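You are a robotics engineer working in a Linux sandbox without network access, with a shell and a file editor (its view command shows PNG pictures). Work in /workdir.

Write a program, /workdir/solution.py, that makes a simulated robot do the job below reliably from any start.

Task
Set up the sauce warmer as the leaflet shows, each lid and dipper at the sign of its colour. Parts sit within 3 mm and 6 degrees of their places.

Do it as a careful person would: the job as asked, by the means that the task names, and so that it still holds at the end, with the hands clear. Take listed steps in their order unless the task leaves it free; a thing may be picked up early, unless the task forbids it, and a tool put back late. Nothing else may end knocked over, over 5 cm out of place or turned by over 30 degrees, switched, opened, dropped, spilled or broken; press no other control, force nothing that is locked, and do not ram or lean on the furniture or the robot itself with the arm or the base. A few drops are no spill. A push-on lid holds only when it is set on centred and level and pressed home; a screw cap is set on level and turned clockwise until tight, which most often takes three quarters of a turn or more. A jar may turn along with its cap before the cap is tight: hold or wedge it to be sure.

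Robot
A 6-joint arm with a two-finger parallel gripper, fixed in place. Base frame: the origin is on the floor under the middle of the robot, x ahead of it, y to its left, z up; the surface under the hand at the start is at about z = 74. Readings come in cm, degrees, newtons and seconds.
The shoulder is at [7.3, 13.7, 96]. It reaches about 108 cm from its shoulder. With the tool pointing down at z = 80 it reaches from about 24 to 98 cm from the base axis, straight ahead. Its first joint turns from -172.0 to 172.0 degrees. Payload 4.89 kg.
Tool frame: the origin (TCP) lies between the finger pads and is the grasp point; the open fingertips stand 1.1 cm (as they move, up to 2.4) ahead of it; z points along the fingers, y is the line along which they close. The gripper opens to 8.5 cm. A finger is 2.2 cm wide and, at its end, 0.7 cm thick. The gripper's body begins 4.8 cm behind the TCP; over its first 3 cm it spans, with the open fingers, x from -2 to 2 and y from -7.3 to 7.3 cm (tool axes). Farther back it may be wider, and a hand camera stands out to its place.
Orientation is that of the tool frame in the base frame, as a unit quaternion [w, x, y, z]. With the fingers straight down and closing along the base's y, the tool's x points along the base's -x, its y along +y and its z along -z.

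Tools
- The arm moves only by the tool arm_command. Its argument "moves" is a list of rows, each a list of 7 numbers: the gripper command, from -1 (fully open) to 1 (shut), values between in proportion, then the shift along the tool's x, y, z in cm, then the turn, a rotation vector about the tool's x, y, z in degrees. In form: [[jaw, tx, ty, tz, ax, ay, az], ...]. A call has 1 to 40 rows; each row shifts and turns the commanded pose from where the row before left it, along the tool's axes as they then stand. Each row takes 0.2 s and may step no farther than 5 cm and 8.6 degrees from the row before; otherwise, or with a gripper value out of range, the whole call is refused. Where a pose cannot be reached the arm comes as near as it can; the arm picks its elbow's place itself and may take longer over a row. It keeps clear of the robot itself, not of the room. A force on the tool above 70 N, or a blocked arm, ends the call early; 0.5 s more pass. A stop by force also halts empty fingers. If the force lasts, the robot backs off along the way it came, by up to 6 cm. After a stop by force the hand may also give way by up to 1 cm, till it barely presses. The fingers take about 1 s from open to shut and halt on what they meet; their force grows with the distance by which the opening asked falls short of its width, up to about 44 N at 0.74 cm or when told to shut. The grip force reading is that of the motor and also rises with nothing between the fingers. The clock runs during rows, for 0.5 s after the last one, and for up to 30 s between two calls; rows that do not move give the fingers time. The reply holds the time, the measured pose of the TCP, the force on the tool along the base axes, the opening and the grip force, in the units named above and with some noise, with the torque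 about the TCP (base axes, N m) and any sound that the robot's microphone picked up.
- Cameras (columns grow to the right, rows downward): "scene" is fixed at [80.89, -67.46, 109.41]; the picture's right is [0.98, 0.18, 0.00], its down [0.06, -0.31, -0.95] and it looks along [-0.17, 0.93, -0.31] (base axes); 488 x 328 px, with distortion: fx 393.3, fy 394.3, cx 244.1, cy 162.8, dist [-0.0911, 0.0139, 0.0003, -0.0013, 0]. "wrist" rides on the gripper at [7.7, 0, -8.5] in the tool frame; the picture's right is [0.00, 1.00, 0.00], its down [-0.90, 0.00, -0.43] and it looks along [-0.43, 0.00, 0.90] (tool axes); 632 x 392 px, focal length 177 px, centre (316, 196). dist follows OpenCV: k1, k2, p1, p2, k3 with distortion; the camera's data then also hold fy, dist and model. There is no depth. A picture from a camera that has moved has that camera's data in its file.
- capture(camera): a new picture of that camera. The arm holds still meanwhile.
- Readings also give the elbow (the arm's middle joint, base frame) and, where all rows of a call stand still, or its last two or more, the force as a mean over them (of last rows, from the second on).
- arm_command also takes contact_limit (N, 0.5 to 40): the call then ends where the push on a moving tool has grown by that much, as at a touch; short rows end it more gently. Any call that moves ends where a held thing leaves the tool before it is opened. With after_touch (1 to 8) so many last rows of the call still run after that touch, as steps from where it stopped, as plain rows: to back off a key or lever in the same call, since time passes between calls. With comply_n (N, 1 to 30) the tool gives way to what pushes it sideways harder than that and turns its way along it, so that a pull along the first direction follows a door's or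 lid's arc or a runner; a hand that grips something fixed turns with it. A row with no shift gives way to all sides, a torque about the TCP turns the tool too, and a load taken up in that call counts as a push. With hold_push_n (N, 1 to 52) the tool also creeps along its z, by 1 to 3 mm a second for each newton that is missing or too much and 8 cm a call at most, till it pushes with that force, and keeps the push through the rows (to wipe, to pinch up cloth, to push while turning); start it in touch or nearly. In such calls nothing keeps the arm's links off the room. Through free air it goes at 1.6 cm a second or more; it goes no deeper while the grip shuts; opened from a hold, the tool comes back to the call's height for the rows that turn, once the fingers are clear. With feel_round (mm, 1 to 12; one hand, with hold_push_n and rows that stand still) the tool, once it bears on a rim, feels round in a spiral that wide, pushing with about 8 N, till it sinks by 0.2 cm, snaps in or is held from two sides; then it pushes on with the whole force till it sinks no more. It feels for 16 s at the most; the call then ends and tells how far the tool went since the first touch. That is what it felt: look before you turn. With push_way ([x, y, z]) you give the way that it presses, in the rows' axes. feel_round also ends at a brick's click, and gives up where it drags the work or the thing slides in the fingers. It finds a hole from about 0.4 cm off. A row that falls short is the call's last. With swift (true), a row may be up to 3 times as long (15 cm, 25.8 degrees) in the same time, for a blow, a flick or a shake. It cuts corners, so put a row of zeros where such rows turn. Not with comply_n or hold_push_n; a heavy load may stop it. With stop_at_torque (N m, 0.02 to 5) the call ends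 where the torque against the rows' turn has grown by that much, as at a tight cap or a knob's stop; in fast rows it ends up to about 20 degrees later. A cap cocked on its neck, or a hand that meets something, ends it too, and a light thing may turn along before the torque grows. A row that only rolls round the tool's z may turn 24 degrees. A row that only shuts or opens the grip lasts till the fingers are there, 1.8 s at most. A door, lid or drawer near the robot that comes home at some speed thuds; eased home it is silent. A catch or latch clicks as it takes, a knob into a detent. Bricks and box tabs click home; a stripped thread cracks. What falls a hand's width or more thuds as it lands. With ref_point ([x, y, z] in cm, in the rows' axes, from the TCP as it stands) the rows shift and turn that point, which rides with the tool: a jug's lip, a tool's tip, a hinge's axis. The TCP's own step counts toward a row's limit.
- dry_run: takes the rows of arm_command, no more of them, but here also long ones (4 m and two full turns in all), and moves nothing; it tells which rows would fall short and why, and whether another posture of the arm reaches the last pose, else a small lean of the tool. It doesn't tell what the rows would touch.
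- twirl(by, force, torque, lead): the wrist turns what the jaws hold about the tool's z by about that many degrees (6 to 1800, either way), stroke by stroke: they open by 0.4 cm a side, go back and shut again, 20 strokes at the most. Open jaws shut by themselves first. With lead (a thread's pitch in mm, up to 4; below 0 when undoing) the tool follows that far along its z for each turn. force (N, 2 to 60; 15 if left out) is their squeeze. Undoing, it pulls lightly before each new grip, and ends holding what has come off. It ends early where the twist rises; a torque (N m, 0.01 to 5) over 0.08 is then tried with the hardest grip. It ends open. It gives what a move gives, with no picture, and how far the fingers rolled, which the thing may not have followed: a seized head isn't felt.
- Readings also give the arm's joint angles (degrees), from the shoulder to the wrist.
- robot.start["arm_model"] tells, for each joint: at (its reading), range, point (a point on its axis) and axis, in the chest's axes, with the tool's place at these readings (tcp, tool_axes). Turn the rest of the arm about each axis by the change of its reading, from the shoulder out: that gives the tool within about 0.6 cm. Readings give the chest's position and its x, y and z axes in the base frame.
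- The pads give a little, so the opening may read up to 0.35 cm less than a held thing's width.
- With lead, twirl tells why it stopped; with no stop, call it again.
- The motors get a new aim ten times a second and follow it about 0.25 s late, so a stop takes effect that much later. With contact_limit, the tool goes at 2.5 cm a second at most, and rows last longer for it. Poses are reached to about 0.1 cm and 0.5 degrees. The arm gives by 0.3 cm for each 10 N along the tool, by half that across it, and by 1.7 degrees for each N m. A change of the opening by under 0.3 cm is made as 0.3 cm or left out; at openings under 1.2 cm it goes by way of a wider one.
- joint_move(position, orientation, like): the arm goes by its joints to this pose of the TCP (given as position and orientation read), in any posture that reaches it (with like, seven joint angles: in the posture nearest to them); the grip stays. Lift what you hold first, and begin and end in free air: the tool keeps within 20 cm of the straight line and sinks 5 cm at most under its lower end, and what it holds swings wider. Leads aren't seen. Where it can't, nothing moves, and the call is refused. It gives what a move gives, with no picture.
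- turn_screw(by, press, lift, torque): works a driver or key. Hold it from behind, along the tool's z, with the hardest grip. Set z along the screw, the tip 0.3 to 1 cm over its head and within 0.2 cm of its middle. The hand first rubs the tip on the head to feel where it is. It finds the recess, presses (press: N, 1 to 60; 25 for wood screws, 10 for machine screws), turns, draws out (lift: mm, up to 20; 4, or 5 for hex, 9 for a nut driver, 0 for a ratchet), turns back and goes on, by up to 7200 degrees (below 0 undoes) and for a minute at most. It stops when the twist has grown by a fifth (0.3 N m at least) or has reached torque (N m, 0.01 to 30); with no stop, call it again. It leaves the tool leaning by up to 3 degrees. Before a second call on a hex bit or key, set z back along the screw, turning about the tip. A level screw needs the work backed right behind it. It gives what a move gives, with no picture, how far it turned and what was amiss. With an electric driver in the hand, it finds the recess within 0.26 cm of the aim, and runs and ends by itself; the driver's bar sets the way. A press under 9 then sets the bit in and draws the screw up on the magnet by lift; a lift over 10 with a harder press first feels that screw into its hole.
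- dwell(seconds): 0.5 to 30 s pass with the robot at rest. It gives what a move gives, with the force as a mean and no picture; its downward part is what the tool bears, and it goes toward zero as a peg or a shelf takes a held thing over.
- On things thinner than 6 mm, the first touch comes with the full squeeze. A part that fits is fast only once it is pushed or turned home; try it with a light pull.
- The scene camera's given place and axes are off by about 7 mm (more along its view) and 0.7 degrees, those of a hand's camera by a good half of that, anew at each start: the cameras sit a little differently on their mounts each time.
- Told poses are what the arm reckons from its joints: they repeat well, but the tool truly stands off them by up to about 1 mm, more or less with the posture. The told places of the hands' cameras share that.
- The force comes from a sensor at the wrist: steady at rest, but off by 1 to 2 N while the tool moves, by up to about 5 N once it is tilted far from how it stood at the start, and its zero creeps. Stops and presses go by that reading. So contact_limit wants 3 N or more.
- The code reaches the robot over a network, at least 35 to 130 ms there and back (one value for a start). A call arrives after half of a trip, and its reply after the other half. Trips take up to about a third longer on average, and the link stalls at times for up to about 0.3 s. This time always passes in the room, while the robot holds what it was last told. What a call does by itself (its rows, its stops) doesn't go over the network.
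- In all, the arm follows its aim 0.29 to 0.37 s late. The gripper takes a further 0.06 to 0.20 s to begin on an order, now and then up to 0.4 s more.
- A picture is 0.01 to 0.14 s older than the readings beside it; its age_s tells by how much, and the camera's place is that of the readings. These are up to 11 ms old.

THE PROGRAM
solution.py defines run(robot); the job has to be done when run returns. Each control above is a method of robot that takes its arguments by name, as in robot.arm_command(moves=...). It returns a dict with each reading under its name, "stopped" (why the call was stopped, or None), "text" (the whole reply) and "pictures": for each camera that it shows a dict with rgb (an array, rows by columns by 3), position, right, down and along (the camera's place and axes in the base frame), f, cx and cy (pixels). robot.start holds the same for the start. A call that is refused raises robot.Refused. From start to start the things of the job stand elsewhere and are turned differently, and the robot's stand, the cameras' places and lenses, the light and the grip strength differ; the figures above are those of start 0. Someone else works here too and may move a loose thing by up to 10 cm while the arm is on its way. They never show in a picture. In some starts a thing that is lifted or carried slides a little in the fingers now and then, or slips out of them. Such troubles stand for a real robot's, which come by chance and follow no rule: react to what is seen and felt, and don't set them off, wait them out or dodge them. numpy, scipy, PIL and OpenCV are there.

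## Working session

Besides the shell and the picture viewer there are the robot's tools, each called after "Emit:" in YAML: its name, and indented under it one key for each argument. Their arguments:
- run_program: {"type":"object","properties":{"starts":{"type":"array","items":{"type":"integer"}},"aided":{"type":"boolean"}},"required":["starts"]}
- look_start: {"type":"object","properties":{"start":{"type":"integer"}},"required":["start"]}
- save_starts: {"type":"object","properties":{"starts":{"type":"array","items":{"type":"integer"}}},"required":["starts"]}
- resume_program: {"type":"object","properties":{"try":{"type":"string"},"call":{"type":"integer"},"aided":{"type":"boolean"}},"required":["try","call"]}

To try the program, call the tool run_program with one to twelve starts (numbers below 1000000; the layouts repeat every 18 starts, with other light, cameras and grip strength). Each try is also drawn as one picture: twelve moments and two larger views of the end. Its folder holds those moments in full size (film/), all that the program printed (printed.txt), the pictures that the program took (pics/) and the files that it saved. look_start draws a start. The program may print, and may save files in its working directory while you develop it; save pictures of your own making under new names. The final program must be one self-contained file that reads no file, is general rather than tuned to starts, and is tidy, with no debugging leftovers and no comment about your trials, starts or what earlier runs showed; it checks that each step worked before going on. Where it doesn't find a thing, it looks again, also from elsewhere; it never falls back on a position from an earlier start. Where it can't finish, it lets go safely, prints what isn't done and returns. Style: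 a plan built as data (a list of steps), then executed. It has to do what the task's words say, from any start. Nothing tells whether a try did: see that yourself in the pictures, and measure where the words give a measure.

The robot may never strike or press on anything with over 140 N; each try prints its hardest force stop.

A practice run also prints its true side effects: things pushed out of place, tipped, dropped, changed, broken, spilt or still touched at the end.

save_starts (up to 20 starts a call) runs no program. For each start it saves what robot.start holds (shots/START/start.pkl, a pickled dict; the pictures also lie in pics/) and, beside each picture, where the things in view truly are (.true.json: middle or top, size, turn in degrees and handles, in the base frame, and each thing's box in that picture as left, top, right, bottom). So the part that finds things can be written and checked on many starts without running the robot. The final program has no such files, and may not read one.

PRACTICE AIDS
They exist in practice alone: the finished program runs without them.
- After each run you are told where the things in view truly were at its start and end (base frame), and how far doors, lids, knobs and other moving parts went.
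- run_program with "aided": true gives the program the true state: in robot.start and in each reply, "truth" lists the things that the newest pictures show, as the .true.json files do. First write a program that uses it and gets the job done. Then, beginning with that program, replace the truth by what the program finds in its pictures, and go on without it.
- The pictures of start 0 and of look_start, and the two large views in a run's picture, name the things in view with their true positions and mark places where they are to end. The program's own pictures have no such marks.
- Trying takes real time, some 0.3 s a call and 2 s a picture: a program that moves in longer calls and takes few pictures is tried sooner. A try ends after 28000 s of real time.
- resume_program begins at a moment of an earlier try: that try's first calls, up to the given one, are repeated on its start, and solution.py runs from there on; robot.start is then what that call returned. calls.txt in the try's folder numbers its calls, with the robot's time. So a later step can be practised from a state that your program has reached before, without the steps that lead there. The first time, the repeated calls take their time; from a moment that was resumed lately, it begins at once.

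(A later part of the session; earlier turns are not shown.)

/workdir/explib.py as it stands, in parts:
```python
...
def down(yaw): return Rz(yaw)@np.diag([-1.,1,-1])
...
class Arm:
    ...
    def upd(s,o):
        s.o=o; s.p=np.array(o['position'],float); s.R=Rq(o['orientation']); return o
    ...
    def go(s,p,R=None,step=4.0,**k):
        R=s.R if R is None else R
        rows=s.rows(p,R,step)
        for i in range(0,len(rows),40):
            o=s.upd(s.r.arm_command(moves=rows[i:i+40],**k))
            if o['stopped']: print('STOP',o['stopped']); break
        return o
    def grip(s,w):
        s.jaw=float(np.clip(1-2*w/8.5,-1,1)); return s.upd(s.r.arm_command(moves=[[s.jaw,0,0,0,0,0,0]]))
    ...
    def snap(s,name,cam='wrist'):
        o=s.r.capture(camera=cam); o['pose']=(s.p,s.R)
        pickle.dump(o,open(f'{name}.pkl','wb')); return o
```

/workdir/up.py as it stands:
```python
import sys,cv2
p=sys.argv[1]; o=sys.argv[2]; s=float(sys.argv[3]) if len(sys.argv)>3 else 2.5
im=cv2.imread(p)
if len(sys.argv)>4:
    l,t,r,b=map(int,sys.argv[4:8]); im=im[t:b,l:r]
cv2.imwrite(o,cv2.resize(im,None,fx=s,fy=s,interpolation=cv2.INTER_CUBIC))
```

View /workdir/v/a.png

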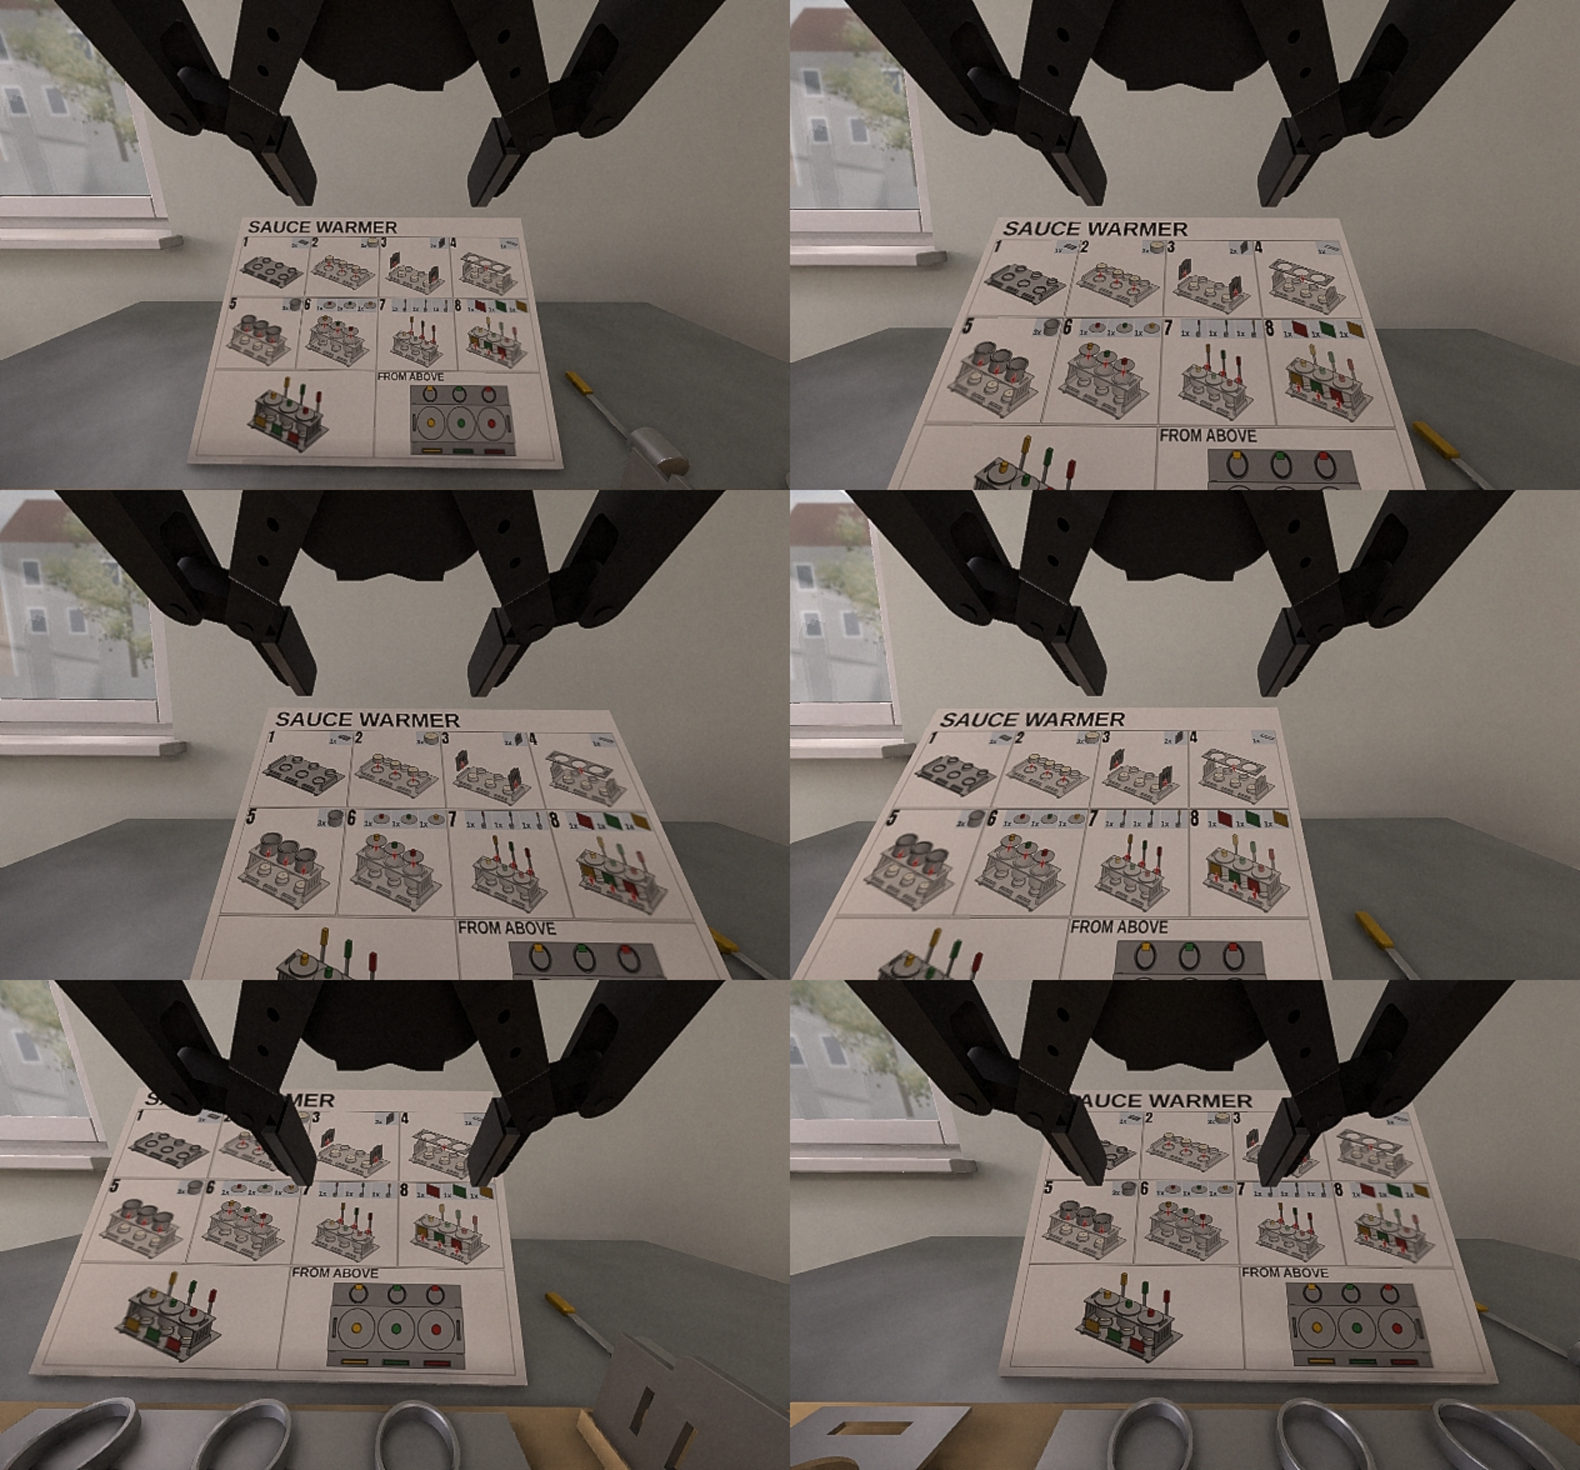

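```bash
cd /workdir; python3 - <<'E'
import cv2,numpy as np
def c(i,l,t,r,b,s): 
    im=cv2.imread(f'v/l{i}.png')[t:b,l:r]; im=cv2.resize(im,None,fx=s,fy=s,interpolation=cv2.INTER_LANCZOS4); return np.clip(im*1.6,0,255).astype(np.uint8)
a=c(1,100,170,500,345,4); b=c(4,60,220,420,320,4.444)
cv2.imwrite('v/a.png',np.vstack([a[:,:1598],b[:,:1598]]))
E
```

```text
(no output)
```

View /workdir/v/a.png

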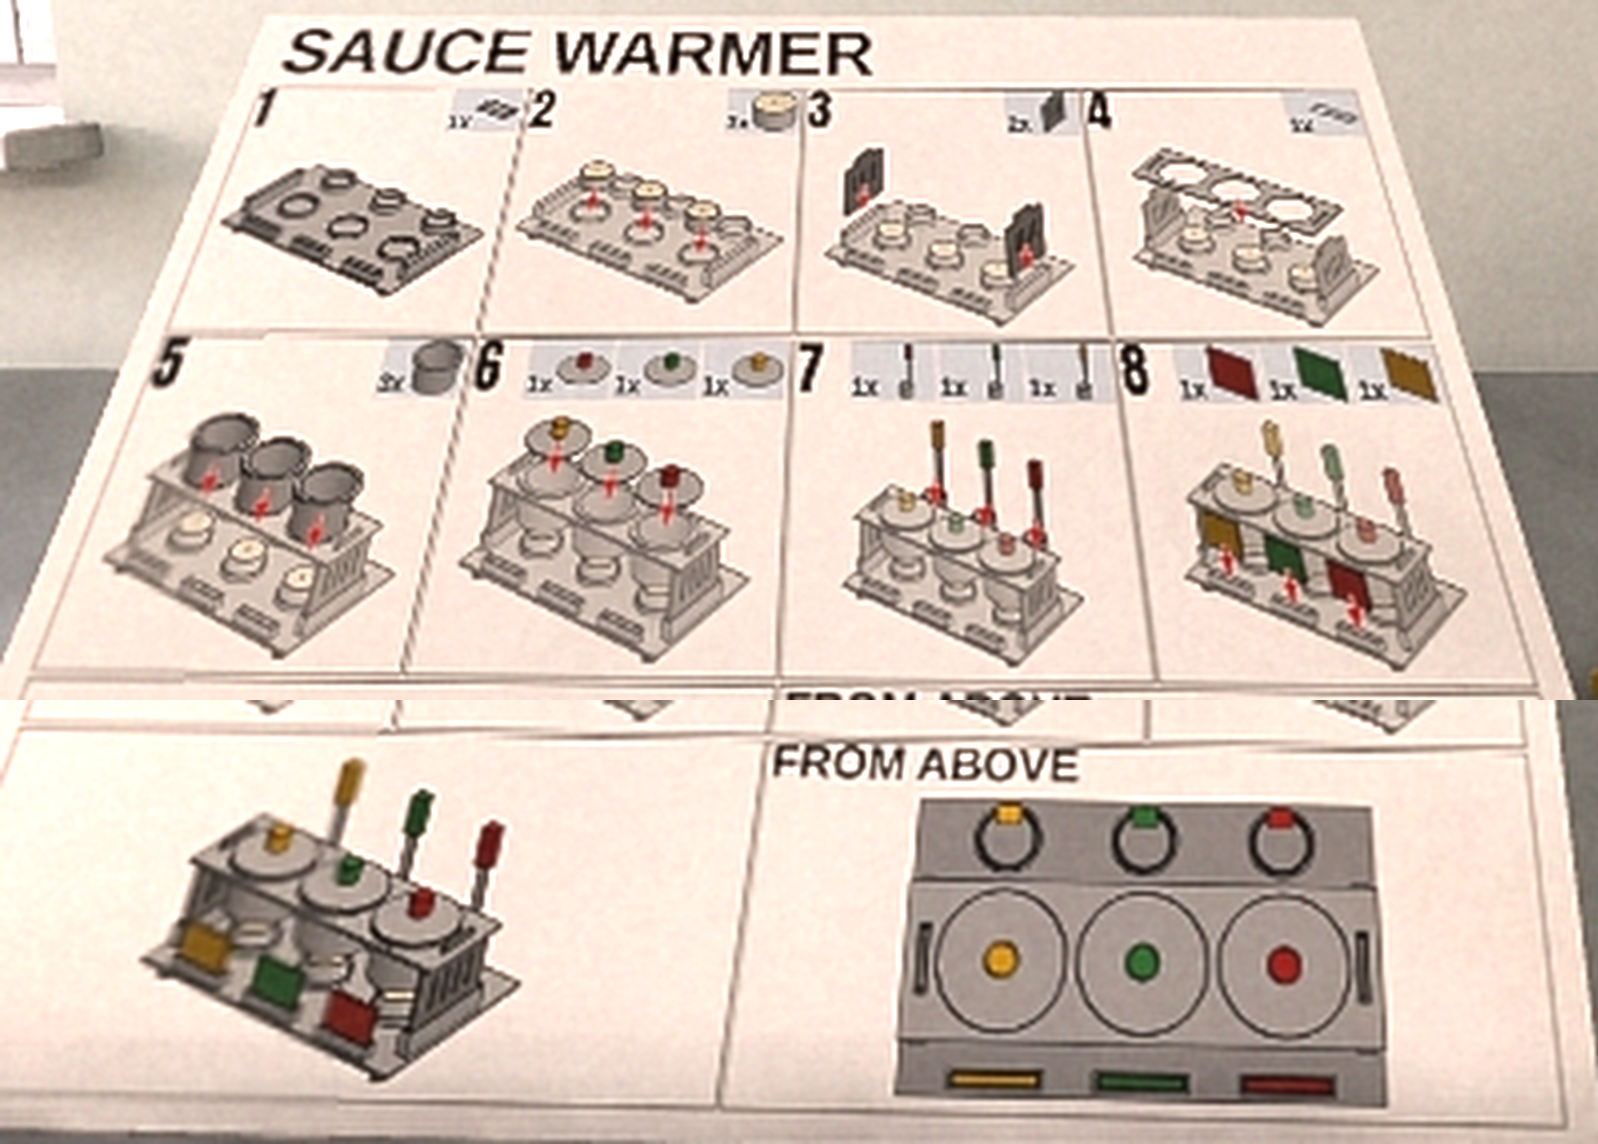

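```bash
cd /workdir
cat explib.py > solution.py; cat >> solution.py <<'E'
def run(robot):
    A=Arm(robot); n=[0]
    def view(t,yaw,z,back=0,side=0,pitch=0):
        R=down(yaw)@Rot.from_euler('y',pitch,degrees=True).as_matrix()
        p=np.array([t[0],t[1],z])+down(yaw)@np.array([-back,side,0])
        zz=max(z,A.p[2],93)
        A.go([*A.p[:2],zz]); 
        y0=getattr(A,'yaw',0); A.go([*((A.p+p)/2)[:2],zz],down((y0+yaw)/2)); A.go([*p[:2],zz],R); A.yaw=yaw
        o=A.go(p,R); o=A.go(p,R); A.snap('v%02d'%n[0]); print(n[0],np.round(A.p-p,2),o['joint angles']); n[0]+=1
    b=(45.5,-23.5)
    view(b,0,92,3); view(b,0,84,3,-8); view(b,0,84,3,8); view(b,90,90,3); view(b,-90,90,3); view(b,-180,90,5); view(b,-90,84,-6); view(b,90,84,-6)
    view((37.5,-44.5),90,91,3);view((37.5,-44.5),90,91,-4);view((37.5,-44.5),0,92,0); view((37.5,-44.5),-90,93,-8); view((49,-44.5),-90,93,-8)
    view((28,-48),0,84,-4);view((26,-48),-180,88,-6); view((26,-48),-90,84,0)
    view((40,-66),0,84,3); view((40,-66),-90,84,-6); view((40,-66),90,84,-6)
    view((42,-52),-90,93,3); view((42,-52),0,93,-3)
    view((64,-53),0,84,3); view((64,-55),-90,84,3)
    view((35,-21),0,84,0)
    view((42,3),0,88,3); view((42,3),90,88,3); view((42,3),-90,88,3);view((42,3),90,82,-8)
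    view((38,19),0,86,3); view((38,19),90,86,-4);  view((54,22),0,86,3); view((54,22),90,86,-4)
    for w in (7,5,3,1,0):
        o=A.grip(w); print(w,o['gripper_width'],o['grip_force'],o['clock']); A.snap('g%d'%w)
E
```

```text
(no output)
```

Emit:
run_program:
  starts: [1]

```text
start 1: the program ran to its end; ended at 231 s after 202 calls; force stops 0; side effects: none; picture: runs/005_start1/film.png
truly, at the start (base frame, cm): warmer base middle [45.5, -23.5, 77.0], turned -90.0 degrees; warming candle middle [32.9, -21.4, 76.1], turned 179.0 degrees; sauce pot middle [27.0, 17.4, 77.6], turned 14.0 degrees; yellow knob lid middle [39.9, -65.7, 76.6], turned 138.0 degrees; yellow dipper middle [64.1, -53.0, 75.9], turned -90.0 degrees; yellow dhal sign middle [26.5, -52.5, 77.2], turned -90.0 degrees; warming candle middle [20.5, -7.5, 75.7], turned -27.0 degrees; sauce pot middle [38.4, 19.7, 77.6], turned -81.0 degrees; green knob lid middle [52.8, -65.7, 76.6], turned 45.0 degrees; green dipper middle [38.7, -49.5, 82.0], turned -6.0 degrees; green chutney sign middle [32.0, -52.5, 77.2], turned -90.0 degrees; warming candle middle [22.7, -35.2, 76.1], turned -114.0 degrees; sauce pot middle [54.9, 22.3, 77.2], turned 48.0 degrees; red knob lid middle [26.3, -68.8, 76.3], turned -72.0 degrees; red dipper middle [45.4, -52.5, 82.0], turned -90.0 degrees; red sambal sign middle [26.5, -43.5, 77.2], turned -90.0 degrees
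truly, at the end (base frame, cm): warmer base middle [45.5, -23.5, 77.0], turned -90.0 degrees; warming candle middle [32.9, -21.4, 76.1], turned 179.0 degrees; sauce pot middle [27.0, 17.4, 77.6], turned 14.0 degrees; yellow knob lid middle [39.9, -65.7, 76.6], turned 138.0 degrees; yellow dipper middle [64.1, -53.0, 75.9], turned -90.0 degrees; yellow dhal sign middle [26.5, -52.5, 77.2], turned -90.0 degrees; warming candle middle [20.5, -7.5, 75.7], turned -27.0 degrees; sauce pot middle [38.4, 19.7, 77.6], turned -81.0 degrees; green knob lid middle [52.8, -65.7, 76.6], turned 45.0 degrees; green dipper middle [38.7, -49.5, 82.0], turned -6.0 degrees; green chutney sign middle [32.0, -52.5, 77.2], turned -90.0 degrees; warming candle middle [22.7, -35.2, 76.1], turned -114.0 degrees; sauce pot middle [54.9, 22.3, 77.2], turned 48.0 degrees; red knob lid middle [26.3, -68.8, 76.3], turned -72.0 degrees; red dipper middle [45.4, -52.5, 82.0], turned -90.0 degrees; red sambal sign middle [26.5, -43.5, 77.2], turned -90.0 degrees
0 [-0.02 -0.02  0.01] [-44.9, 5.9, 0.0, 118.3, 124.0, 90.1, -45.1]
1 [-0.03  0.06  0.03] [-51.2, 18.9, 0.0, 116.6, 135.2, 90.1, -50.7]
2 [-0.01 -0.02  0.  ] [-37.3, 10.1, 0.0, 129.0, 139.4, 89.9, -37.4]
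3 [-0.06  0.01 -0.03] [-45.0, 2.2, 0.0, 126.1, 128.2, 90.0, -135.0]
4 [ 0.1  -0.01  0.04] [-50.2, 6.3, 0.0, 121.5, 127.9, 89.9, 39.8]
5 [0.09 0.03 0.01] [-52.8, -1.5, 0.0, 129.7, 128.0, 90.1, 127.2]
6 [-0.02 -0.03 -0.07] [-42.2, 7.7, 0.0, 132.3, 140.3, 89.6, 47.5]
7 [-0.02  0.    0.  ] [-52.6, 14.9, 0.0, 122.6, 137.6, 89.8, -142.5]
8 [ 0.01  0.   -0.06] [-67.8, 11.2, 0.0, 113.8, 124.9, 89.8, -157.6]
9 [-0.02 -0.05  0.  ] [-70.5, 18.1, 0.0, 104.7, 123.2, 89.8, -160.3]
10 [ 0.05 -0.02  0.01] [-69.0, 13.4, 0.0, 109.1, 122.4, 89.8, -68.7]
11 [-0.01 -0.04  0.03] [-65.6, 4.4, 0.0, 118.2, 122.7, 89.6, 24.3]
12 [0.03 0.07 0.  ] [-53.9, 14.8, 0.0, 105.8, 121.0, 90.3, 35.9]
13 [0.02 0.08 0.  ] [-84.5, 17.0, 0.0, 119.5, 136.6, 90.2, -84.4]
14 [-0.06  0.06  0.  ] [-75.6, 16.7, 0.0, 112.0, 128.8, 90.4, 104.4]
15 [ 0.    0.01 -0.02] [-82.2, 17.9, 0.0, 118.2, 136.2, 90.2, 7.8]
16 [ 0.06  0.04 -0.01] [-70.9, 44.5, 0.0, 73.0, 117.2, 89.9, -71.2]
17 [ 0.04  0.01 -0.09] [-71.6, 36.4, 0.0, 87.8, 124.3, 90.1, 18.3]
18 [ 0.    0.01 -0.02] [-74.4, 49.7, 0.0, 63.2, 112.9, 90.0, -164.3]
19 [-0.04  0.04 -0.09] [-68.6, 26.4, 0.0, 89.2, 115.8, 89.9, 21.3]
20 [ 0.07  0.03 -0.04] [-70.0, 21.3, 0.0, 96.8, 118.4, 90.2, -69.9]
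21 [ 0.07 -0.02  0.04] [-50.4, 51.4, 0.0, 60.0, 111.6, 90.3, -50.2]
22 [ 0.    0.   -0.06] [-54.5, 53.3, 0.0, 56.5, 109.6, 89.8, 35.6]
23 [ 0.06 -0.02 -0.02] [-57.8, -2.2, 0.0, 142.9, 140.8, 90.1, -57.7]
24 [-0.05  0.    0.  ] [-15.6, -3.2, 0.0, 135.3, 132.1, 90.1, -15.5]
25 [ 0.06 -0.02 -0.03] [-11.9, -7.1, 0.0, 138.7, 131.6, 90.3, -102.3]
26 [0.06 0.03 0.05] [-21.7, -8.3, 0.0, 139.6, 131.7, 90.0, 68.3]
27 [ 0.02  0.03 -0.01] [-29.5, 2.1, 0.0, 143.3, 145.4, 89.9, -119.8]
28 [-0.07 -0.04 -0.03] [8.5, 0.4, 0.0, 135.9, 136.1, 89.7, 8.2]
29 [ 0.01  0.   -0.06] [2.9, -6.2, 0.0, 142.0, 135.8, 90.1, -87.4]
30 [-0.03 -0.05  0.06] [9.2, 19.6, 0.0, 111.5, 131.2, 89.8, 9.3]
31 [0.1  0.06 0.01] [5.6, 15.1, 0.0, 118.0, 133.0, 90.2, -84.1]
7 7.04 0.1 225.5
5 5.04 0.0 226.8
3 3.04 0.1 228.2
1 1.04 0.1 229.5
0 0.0 25.0 230.6
```

```bash
cd /workdir; cat > mm.py <<'E'
import sys,pickle,cv2,numpy as np
# mm.py dir out scale names...
d=sys.argv[1]; s=float(sys.argv[3]); ims=[]
for n in sys.argv[4:]:
    o=pickle.load(open(f'{d}/{n}.pkl','rb')); im=list(o['pictures'].values())[0]['rgb'][:,:,::-1]
    im=im[:300,66:566]
    im=cv2.resize((255*(im/255.)**.75).astype(np.uint8),None,fx=s,fy=s,interpolation=cv2.INTER_CUBIC); cv2.putText(im,n,(5,20),0,.7,(0,255,255),2); ims.append(im)
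if len(ims)%2: ims.append(ims[0]*0)
cv2.imwrite(sys.argv[2],np.vstack([np.hstack(ims[i:i+2]) for i in range(0,len(ims),2)]))
E
python3 mm.py runs/005_start1 v/a.png 1.6 v00 v01 v03 v06 v08 v11;python3 mm.py runs/005_start1 v/b.png 1.6 v13 v14 v16 v21 v27 v30
```

```text
(no output)
```

View /workdir/v/a.png

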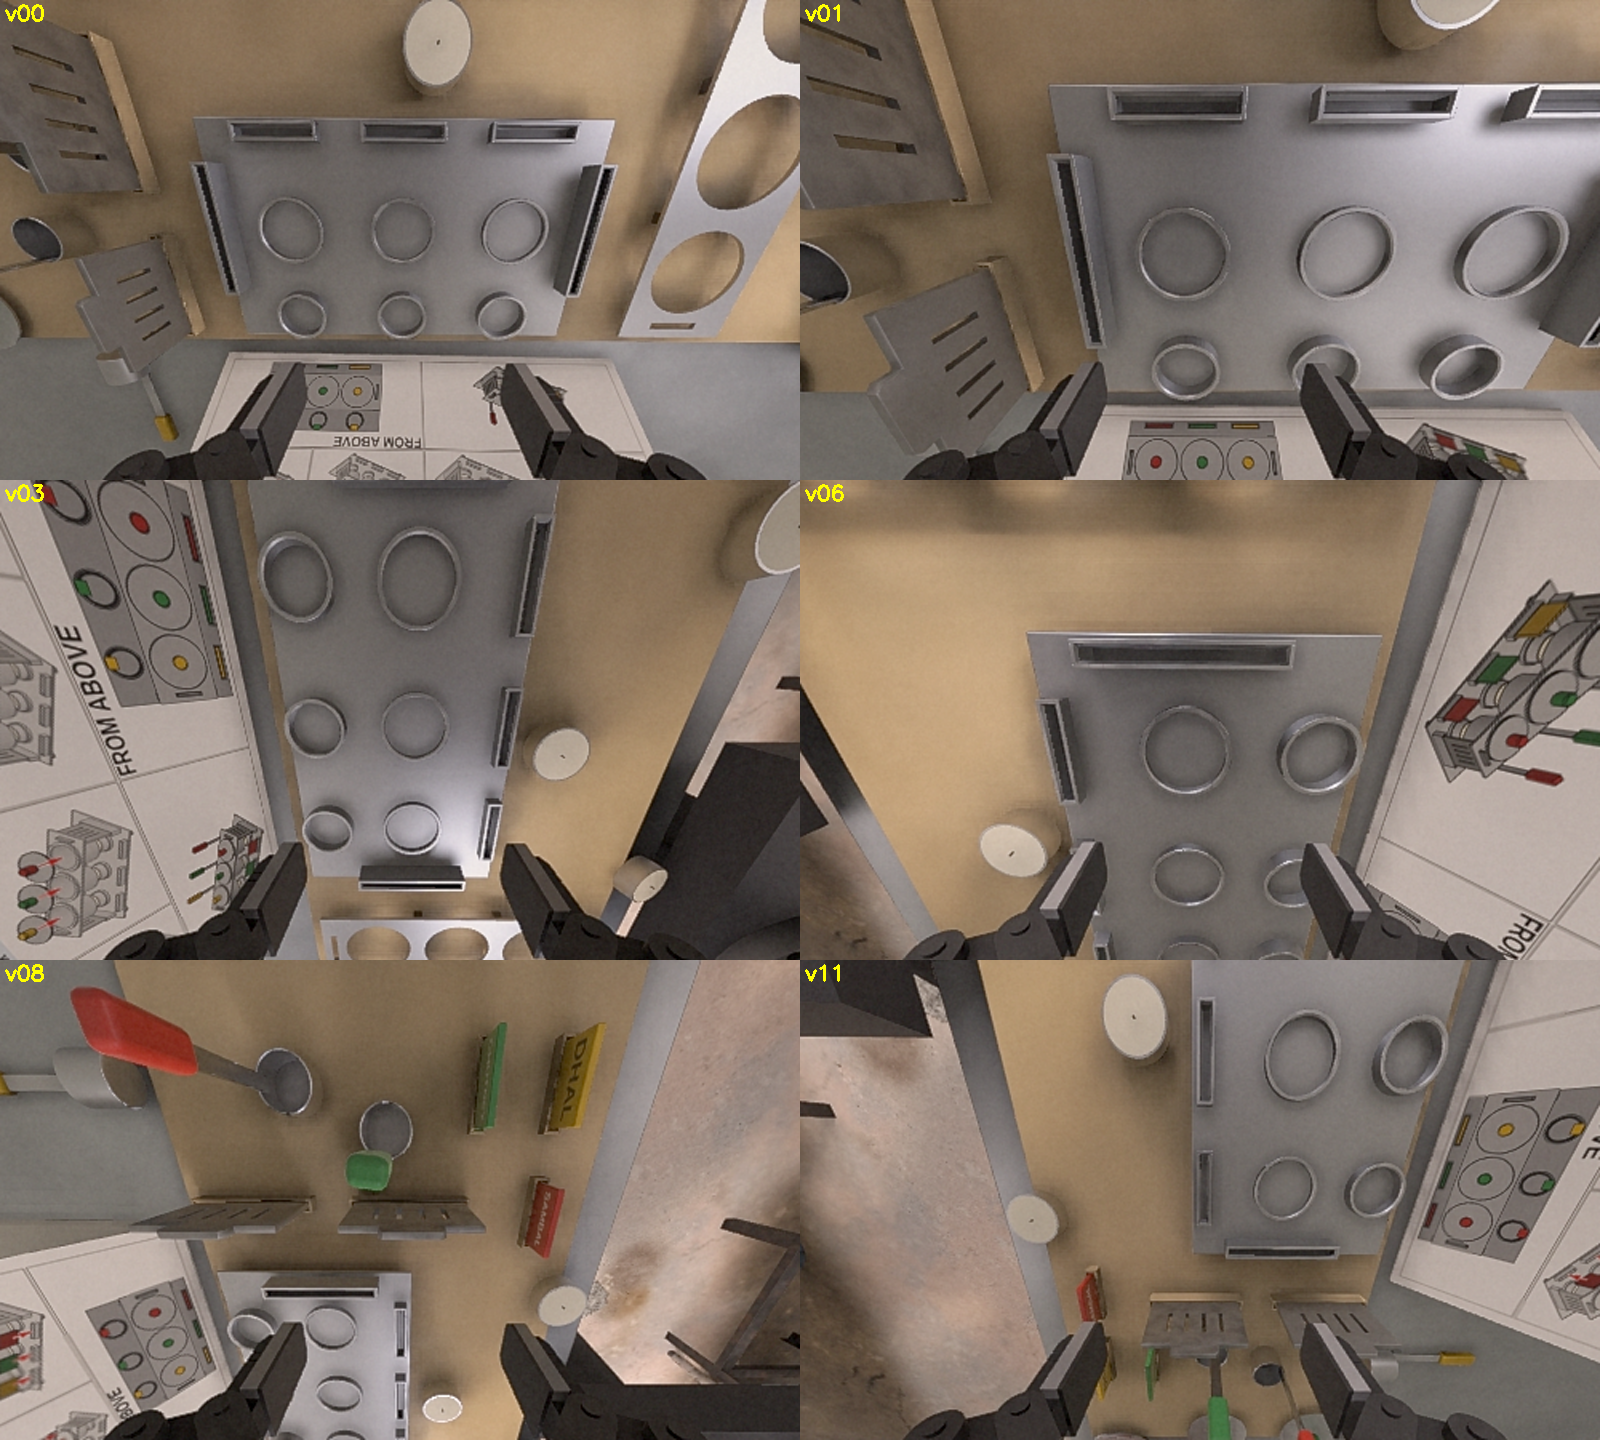

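View /workdir/v/b.png

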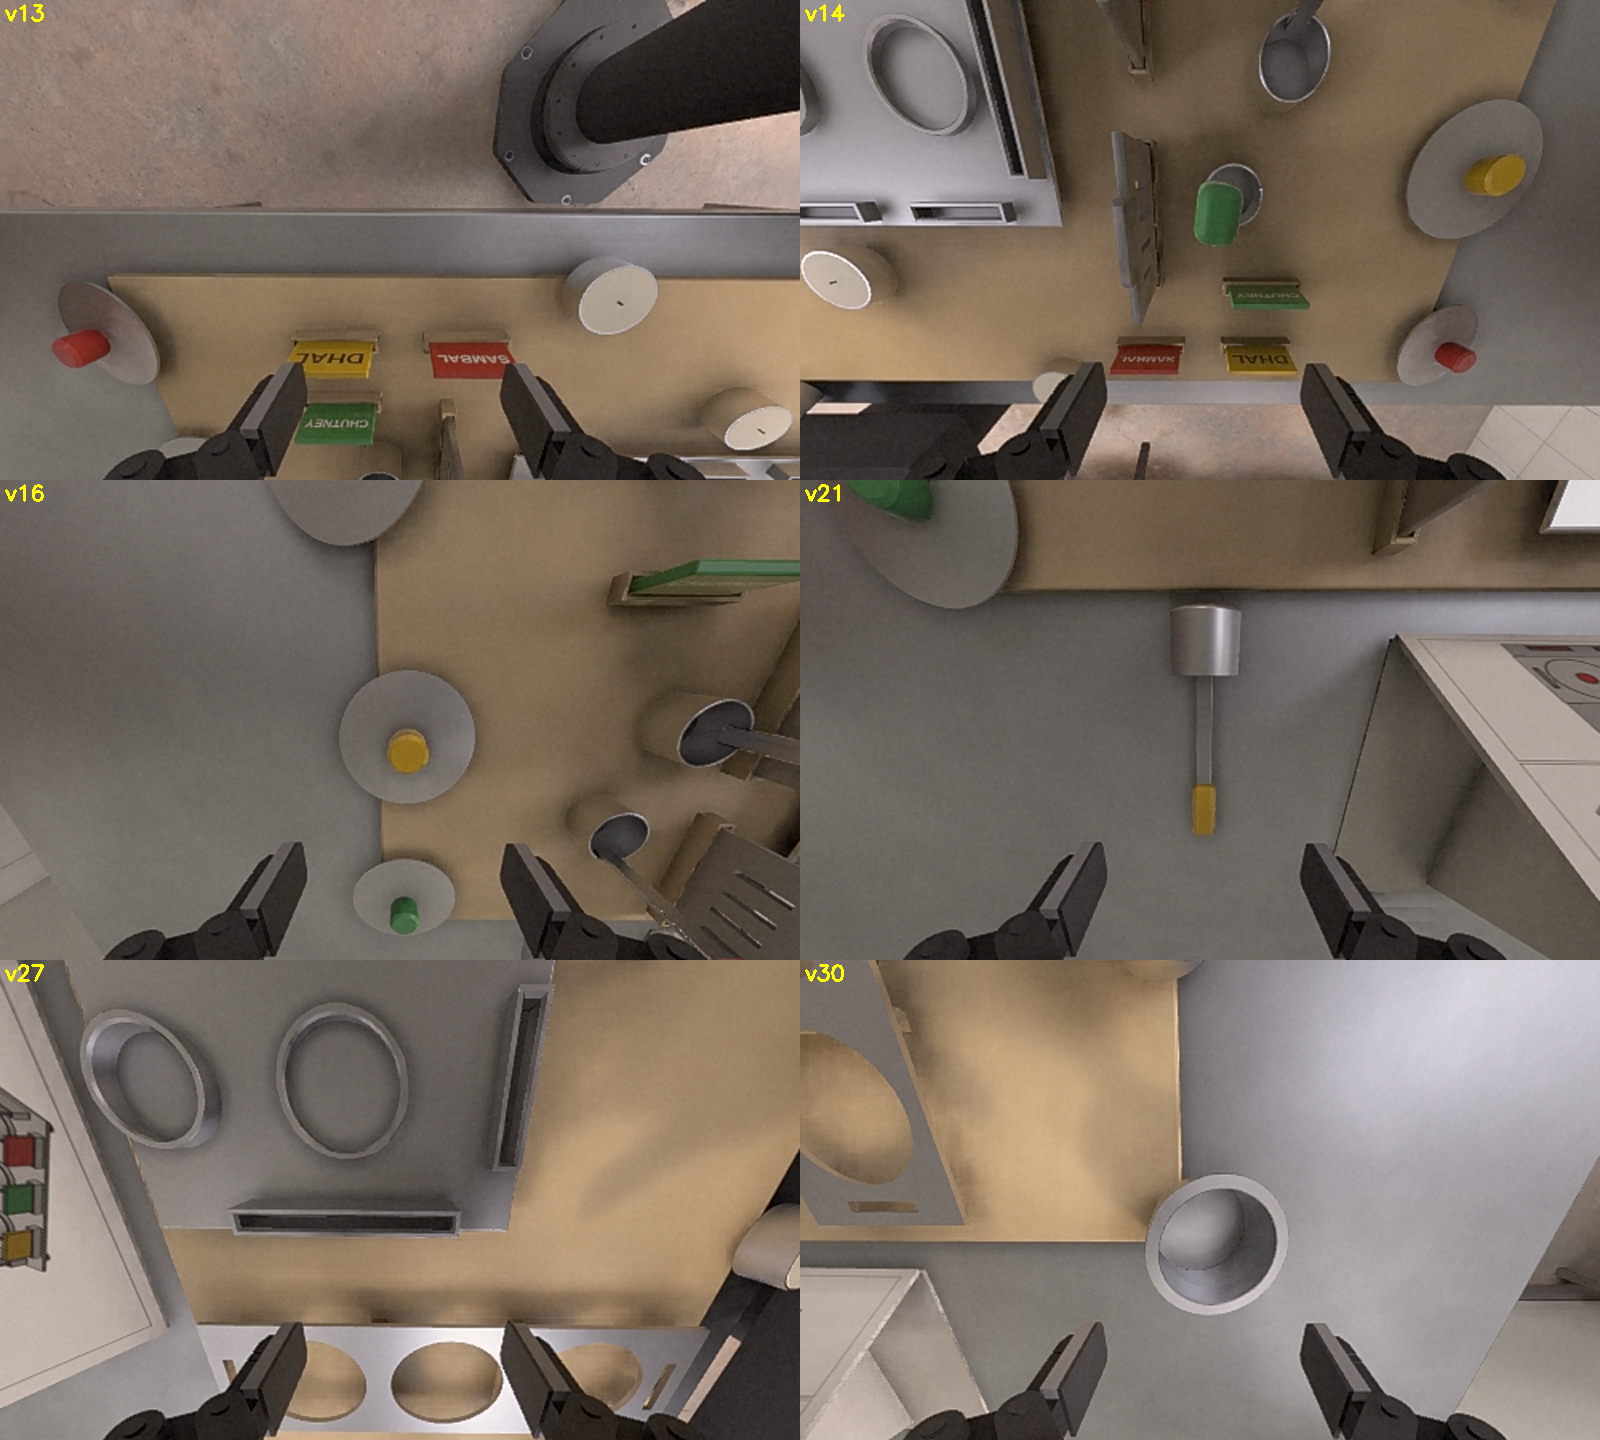

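```bash
cd /workdir; cat > ba.py <<'E'
import pickle,cv2,numpy as np,glob,sys
from scipy.optimize import least_squares
from scipy.spatial.transform import Rotation as Rot
d=sys.argv[1]
V=[pickle.load(open(f,'rb')) for f in sorted(glob.glob(d+'/v*.pkl'))]
P=[v['pictures']['wrist'] for v in V]
for v in V[:4]:
    p=v['pictures']['wrist']; tp,tR=v['pose']; C=np.array([p['right'],p['down'],p['along']]).T
    print(np.round(tR.T@(p['position']-tp),3),np.round((tR.T@C).ravel(),4),p['f'],p['cx'],p['cy'])
sift=cv2.SIFT_create(contrastThreshold=0.015); K=[]
for p in P:
    g=cv2.cvtColor(p['rgb'],cv2.COLOR_RGB2GRAY); m=np.ones_like(g); m[222:]=0
    g=cv2.resize(g,None,fx=2,fy=2,interpolation=cv2.INTER_CUBIC); m=cv2.resize(m,None,fx=2,fy=2)
    k,de=sift.detectAndCompute(g,m); K.append(((np.array([a.pt for a in k])+.5-.25)/2-.5,de))
Cs=[np.array([p['right'],p['down'],p['along']]).T for p in P]; Os=[np.array(p['position']) for p in P]
M=[]
for i in range(len(P)):
  for j in range(i):
    m=cv2.BFMatcher().knnMatch(K[i][1],K[j][1],k=2)
    for a,b in m:
        if a.distance<.7*b.distance: M.append((i,j,*K[i][0][a.queryIdx],*K[j][0][a.trainIdx]))
M=np.array(M); Cs=np.array(Cs);Os=np.array(Os); I=M[:,0].astype(int);J=M[:,1].astype(int)
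def res(x):
    dR=Rot.from_rotvec(np.radians(x[3:6])).as_matrix(); f=176.9+x[6]
    def ray(I,uv):
        r=np.c_[(uv-[315.5,195.5])/f,np.ones(len(uv))]; r=np.einsum('nij,nj->ni',Cs[I],r@dR.T); return Os[I]+Cs[I]@x[:3], r/np.linalg.norm(r,axis=1)[:,None]
    o1,r1=ray(I,M[:,2:4]);o2,r2=ray(J,M[:,4:6]); n=np.cross(r1,r2); nn=np.linalg.norm(n,axis=1); 
    t1=np.einsum('ni,ni->n',np.cross(o2-o1,r2),n)/nn**2; t2=np.einsum('ni,ni->n',np.cross(o2-o1,r1),n)/nn**2
    e=np.einsum('ni,ni->n',o2-o1,n)/nn/np.hypot(t1,t2)*177
    res.X=o1+r1*t1[:,None]; res.ok=(t1>5)&(t2>5)&(nn>.1)
    return e
x=np.zeros(7)
for th in (6,2,1):
    e=res(x); ok=res.ok&(abs(e)<th*2)
    r=least_squares(lambda x:np.r_[res(x)[ok],x[:3]/.4*.3,x[3:6]/.4*.3,x[6]*10],x,loss='cauchy',f_scale=th/3); x=r.x
    e=res(x); print(ok.sum(),len(M),np.round(x,3),np.median(abs(e[ok])))
X=res.X[ok&(abs(e)<.5)]
L=X[(X[:,0]>56)&(X[:,2]>74.5)&(X[:,1]>-41)&(X[:,1]<-5)]
A=np.c_[L[:,2]-74,np.ones(len(L))]; r=least_squares(lambda c:A@c-L[:,0],[.5,57],loss='cauchy',f_scale=.2); print('leaflet x=',r.x,len(L))
F=X[abs(X[:,2])<6]; print('floor',np.median(F[:,2]),len(F))
np.save(d+'/he.npy',x)
E
python3 ba.py runs/005_start1
```

```text
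[ 7.625  0.032 -8.62 ] [-8.000e-04 -9.029e-01 -4.299e-01  1.000e+00 -7.000e-04 -6.000e-04
  3.000e-04 -4.299e-01  9.029e-01] 176.9 316.0 196.0
[ 7.615  0.032 -8.62 ] [-1.800e-03 -9.028e-01 -4.299e-01  1.000e+00 -1.900e-03 -1.000e-04
 -6.000e-04 -4.299e-01  9.029e-01] 176.9 316.0 196.0
[ 7.625  0.06  -8.651] [-1.000e-04 -9.029e-01 -4.297e-01  1.000e+00  0.000e+00 -2.000e-04
  2.000e-04 -4.297e-01  9.029e-01] 176.9 316.0 196.0
[ 7.658 -0.058 -8.681] [-7.000e-04 -9.026e-01 -4.305e-01  1.000e+00 -8.000e-04  1.000e-04
 -4.000e-04 -4.305e-01  9.026e-01] 176.9 316.0 196.0
1850 8189 [-0.015 -0.328  0.165 -0.12  -0.349 -0.416  0.065] 1.6129985687888215
1180 8189 [-0.086 -0.269  0.126 -0.119 -0.236 -0.368  0.015] 0.2982250207552557
973 8189 [-0.124 -0.313  0.242 -0.13  -0.177 -0.317  0.004] 0.18362619248843418
leaflet x= [ 0.56976721 58.24500179] 350
floor 0.047943171838348064 80
```

```bash
cd /workdir; cat > ortho.py <<'E'
import pickle,cv2,numpy as np
from scipy.spatial.transform import Rotation as Rot
def load(d,n):
    p=pickle.load(open(f'{d}/{n}.pkl','rb'))['pictures']['wrist']; x=np.load(d+'/he.npy')
    C=np.array([p['right'],p['down'],p['along']]).T
    return dict(rgb=p['rgb'],o=np.array(p['position'])+C@x[:3],C=C@Rot.from_rotvec(np.radians(x[3:6])).as_matrix())
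def proj(v,X):
    q=(X-v['o'])@v['C']; return q[...,:2]/q[...,2:]*176.9+[315.5,195.5]
def ortho(v,c,ex,ey,w,h,s=40,grid=1):
    a,b=np.meshgrid((np.arange(int(w*s))+.5)/s-w/2,h/2-(np.arange(int(h*s))+.5)/s)
    X=np.array(c,float)+a[...,None]*np.array(ex)+b[...,None]*np.array(ey); uv=proj(v,X).astype(np.float32)
    im=cv2.remap(v['rgb'][:,:,::-1],uv[...,0],uv[...,1],cv2.INTER_CUBIC); im=(255*(im/255.)**.7).astype(np.uint8)
    if grid:
        for i in range(-int(w/2),int(w/2)+1):
            for j in range(-int(h/2),int(h/2)+1):
                cv2.circle(im,(int((i+w/2)*s),int((h/2-j)*s)),3 if i%5==0 and j%5==0 else 1,(255,0,255) if i or j else (0,0,255),-1)
    return im
def tri(obs):
    A=np.zeros((3,3));b=np.zeros(3)
    for v,uv in obs:
        r=v['C']@np.r_[(np.array(uv)-[315.5,195.5])/176.9,1]; r/=np.linalg.norm(r); M=np.eye(3)-np.outer(r,r); A+=M;b+=M@v['o']
    return np.linalg.solve(A,b)
E
python3 - <<'E'
from ortho import *
d='runs/005_start1'
a=ortho(load(d,'v01'),[45.5,-23.5,76.2],[0,-1,0],[1,0,0],32,20,25)
b=ortho(load(d,'v06'),[45.5,-23.5,76.2],[0,-1,0],[1,0,0],32,20,25)
c=ortho(load(d,'v24'),[42,3,77.3],[1,0,0],[0,1,0],32,14,25)
e=ortho(load(d,'v25'),[42,3,77.3],[1,0,0],[0,1,0],32,14,25)
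f=ortho(load(d,'v01'),[37.5,-44.5,79.6],[1,0,0],[0,0,1],16,12,25)
g=ortho(load(d,'v11'),[37.5,-44.5,79.6],[1,0,0],[0,0,1],16,12,25)
h=ortho(load(d,'v00'),[50.5,-44.5,79.6],[1,0,0],[0,0,1],16,12,25)
i=ortho(load(d,'v12'),[50.5,-44.5,79.6],[1,0,0],[0,0,1],16,12,25)
cv2.imwrite('v/a.png',np.vstack([np.hstack([a,b]),np.hstack([c,e]),np.hstack([f,g,h,i])]))
E
```

```text
(no output)
```

View /workdir/v/a.png

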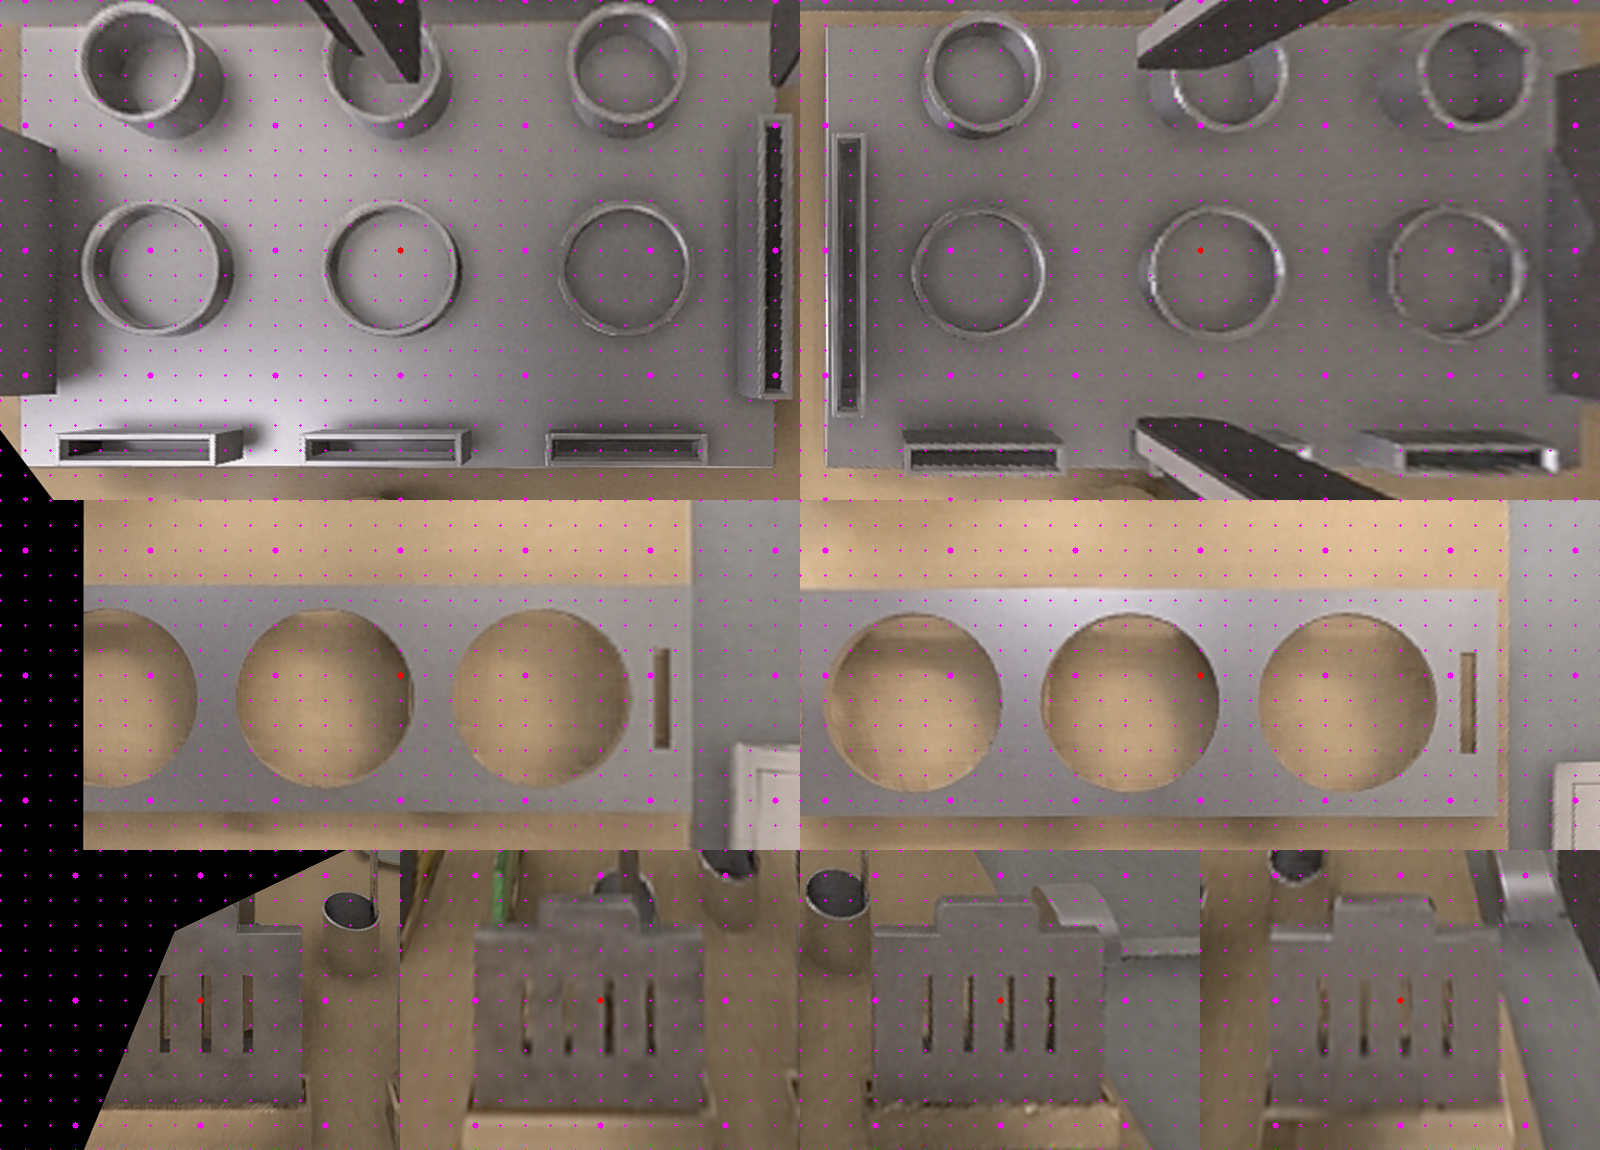

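```bash
cd /workdir
cat explib.py > solution.py; cat >> solution.py <<'E'
def run(robot):
    A=Arm(robot); T={t['name']:t for t in robot.start['truth']}
    sc=robot.start['pictures']['scene']; al=sc['along']; az=np.degrees(np.arctan2(al[1],al[0]))
    h=sc['position']+al*36; print(h,az)
    def show(n,dz=0,yaws=(-90,-180)):
        A.go([*A.p[:2],106]); A.go([*h[:2],106],down(az-135))
        for y in yaws:
            A.go(h+[0,0,dz],down(az+y)); A.go(h+[0,0,dz],down(az+y)); A.snap(f'{n}_{-y}','scene')
        A.snap(n+'_w')
    for w in (8.5,4.4,0.5):
        A.grip(w); show('g%d'%w,-8)
    def pick(n,p,yaw,w0,w1,dz=0):
        A.go([*A.p[:2],106]); A.grip(w0); A.go([*p[:2],106],down(yaw)); A.go(np.array(p)+[0,0,3],down(yaw)); A.go(p,down(yaw),contact_limit=8)
        o=A.grip(w1); print(n,o['position'],o['gripper_width'],o['grip_force'],o['ft_force']); A.snap(n+'_0')
        A.go(np.array(p)+[0,0,3],step=1); o=robot.dwell(seconds=1); print('  weight',o['ft_force'],o['wrist_torque'],o['gripper_width'],o['grip_force'])
        show(n,dz)
        A.go([*A.p[:2],106]); A.go([*p[:2],106],down(yaw)); A.go(np.array(p)+[0,0,2],down(yaw)); o=A.go(np.array(p)-[0,0,1],down(yaw),step=.2,contact_limit=5); print(o['text'])
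        o=A.upd(robot.arm_command(moves=[[A.jaw,0,0,0,0,0,0]]*3)); print('  still',o['position'],o['ft_force'])
        A.grip(w0); A.go([*A.p[:2],95])
    c=T['red knob lid']['centre']; pick('lid',[c[0],c[1],78.8],-44,5,0)
    c=T['yellow dipper']['centre']; a=np.radians(T['yellow dipper']['yaw']); pick('dip',[c[0]-np.sin(a)*1.45,c[1]+np.cos(a)*1.45,88],-44,4,0,5)
    c=[t for t in robot.start['truth'] if t['name']=='warming candle' and 45<t['centre'][0]<50][0]['centre']; pick('can',[c[0],c[1],77.7],46,6.5,4.1)
    c=[t for t in robot.start['truth'] if t['name']=='sauce pot' and t['centre'][1]>50][0]['centre']; pick('pot',[c[0],c[1]-3.65,81],0,3,0)
E
python3 - <<'E'
import json
for t in json.load(open('/workdir/shots/15/pics/000_scene.true.json'))['things']: print(t['name'],t['centre'],t['yaw'],t['tilt'])
E
```

```text
warmer base [57.2, 21.7, 77.0] -44.0 0
warming candle [34.4, 14.5, 76.1] 137.0 0
sauce pot [13.0, 38.0, 77.6] -94.0 0
yellow knob lid [80.4, -10.0, 76.6] -44.0 0
yellow dipper [82.8, 6.5, 82.0] -44.0 0
yellow dhal sign [64.6, -12.1, 77.2] -44.0 0
warming candle [35.5, 23.2, 76.1] -147.0 0
sauce pot [20.1, 48.8, 77.3] 43.0 15
green knob lid [91.7, 1.6, 76.6] -134.0 0
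green dipper [72.8, -3.8, 82.0] -44.0 0
green chutney sign [68.5, -8.2, 77.2] -44.0 0
warming candle [47.9, 6.6, 76.1] -51.0 0
sauce pot [30.1, 55.6, 77.6] 55.0 0
red knob lid [72.3, -18.3, 76.6] -44.0 0
red dipper [77.8, 1.4, 82.0] -44.0 0
red sambal sign [58.2, -5.8, 77.2] -44.0 0
```

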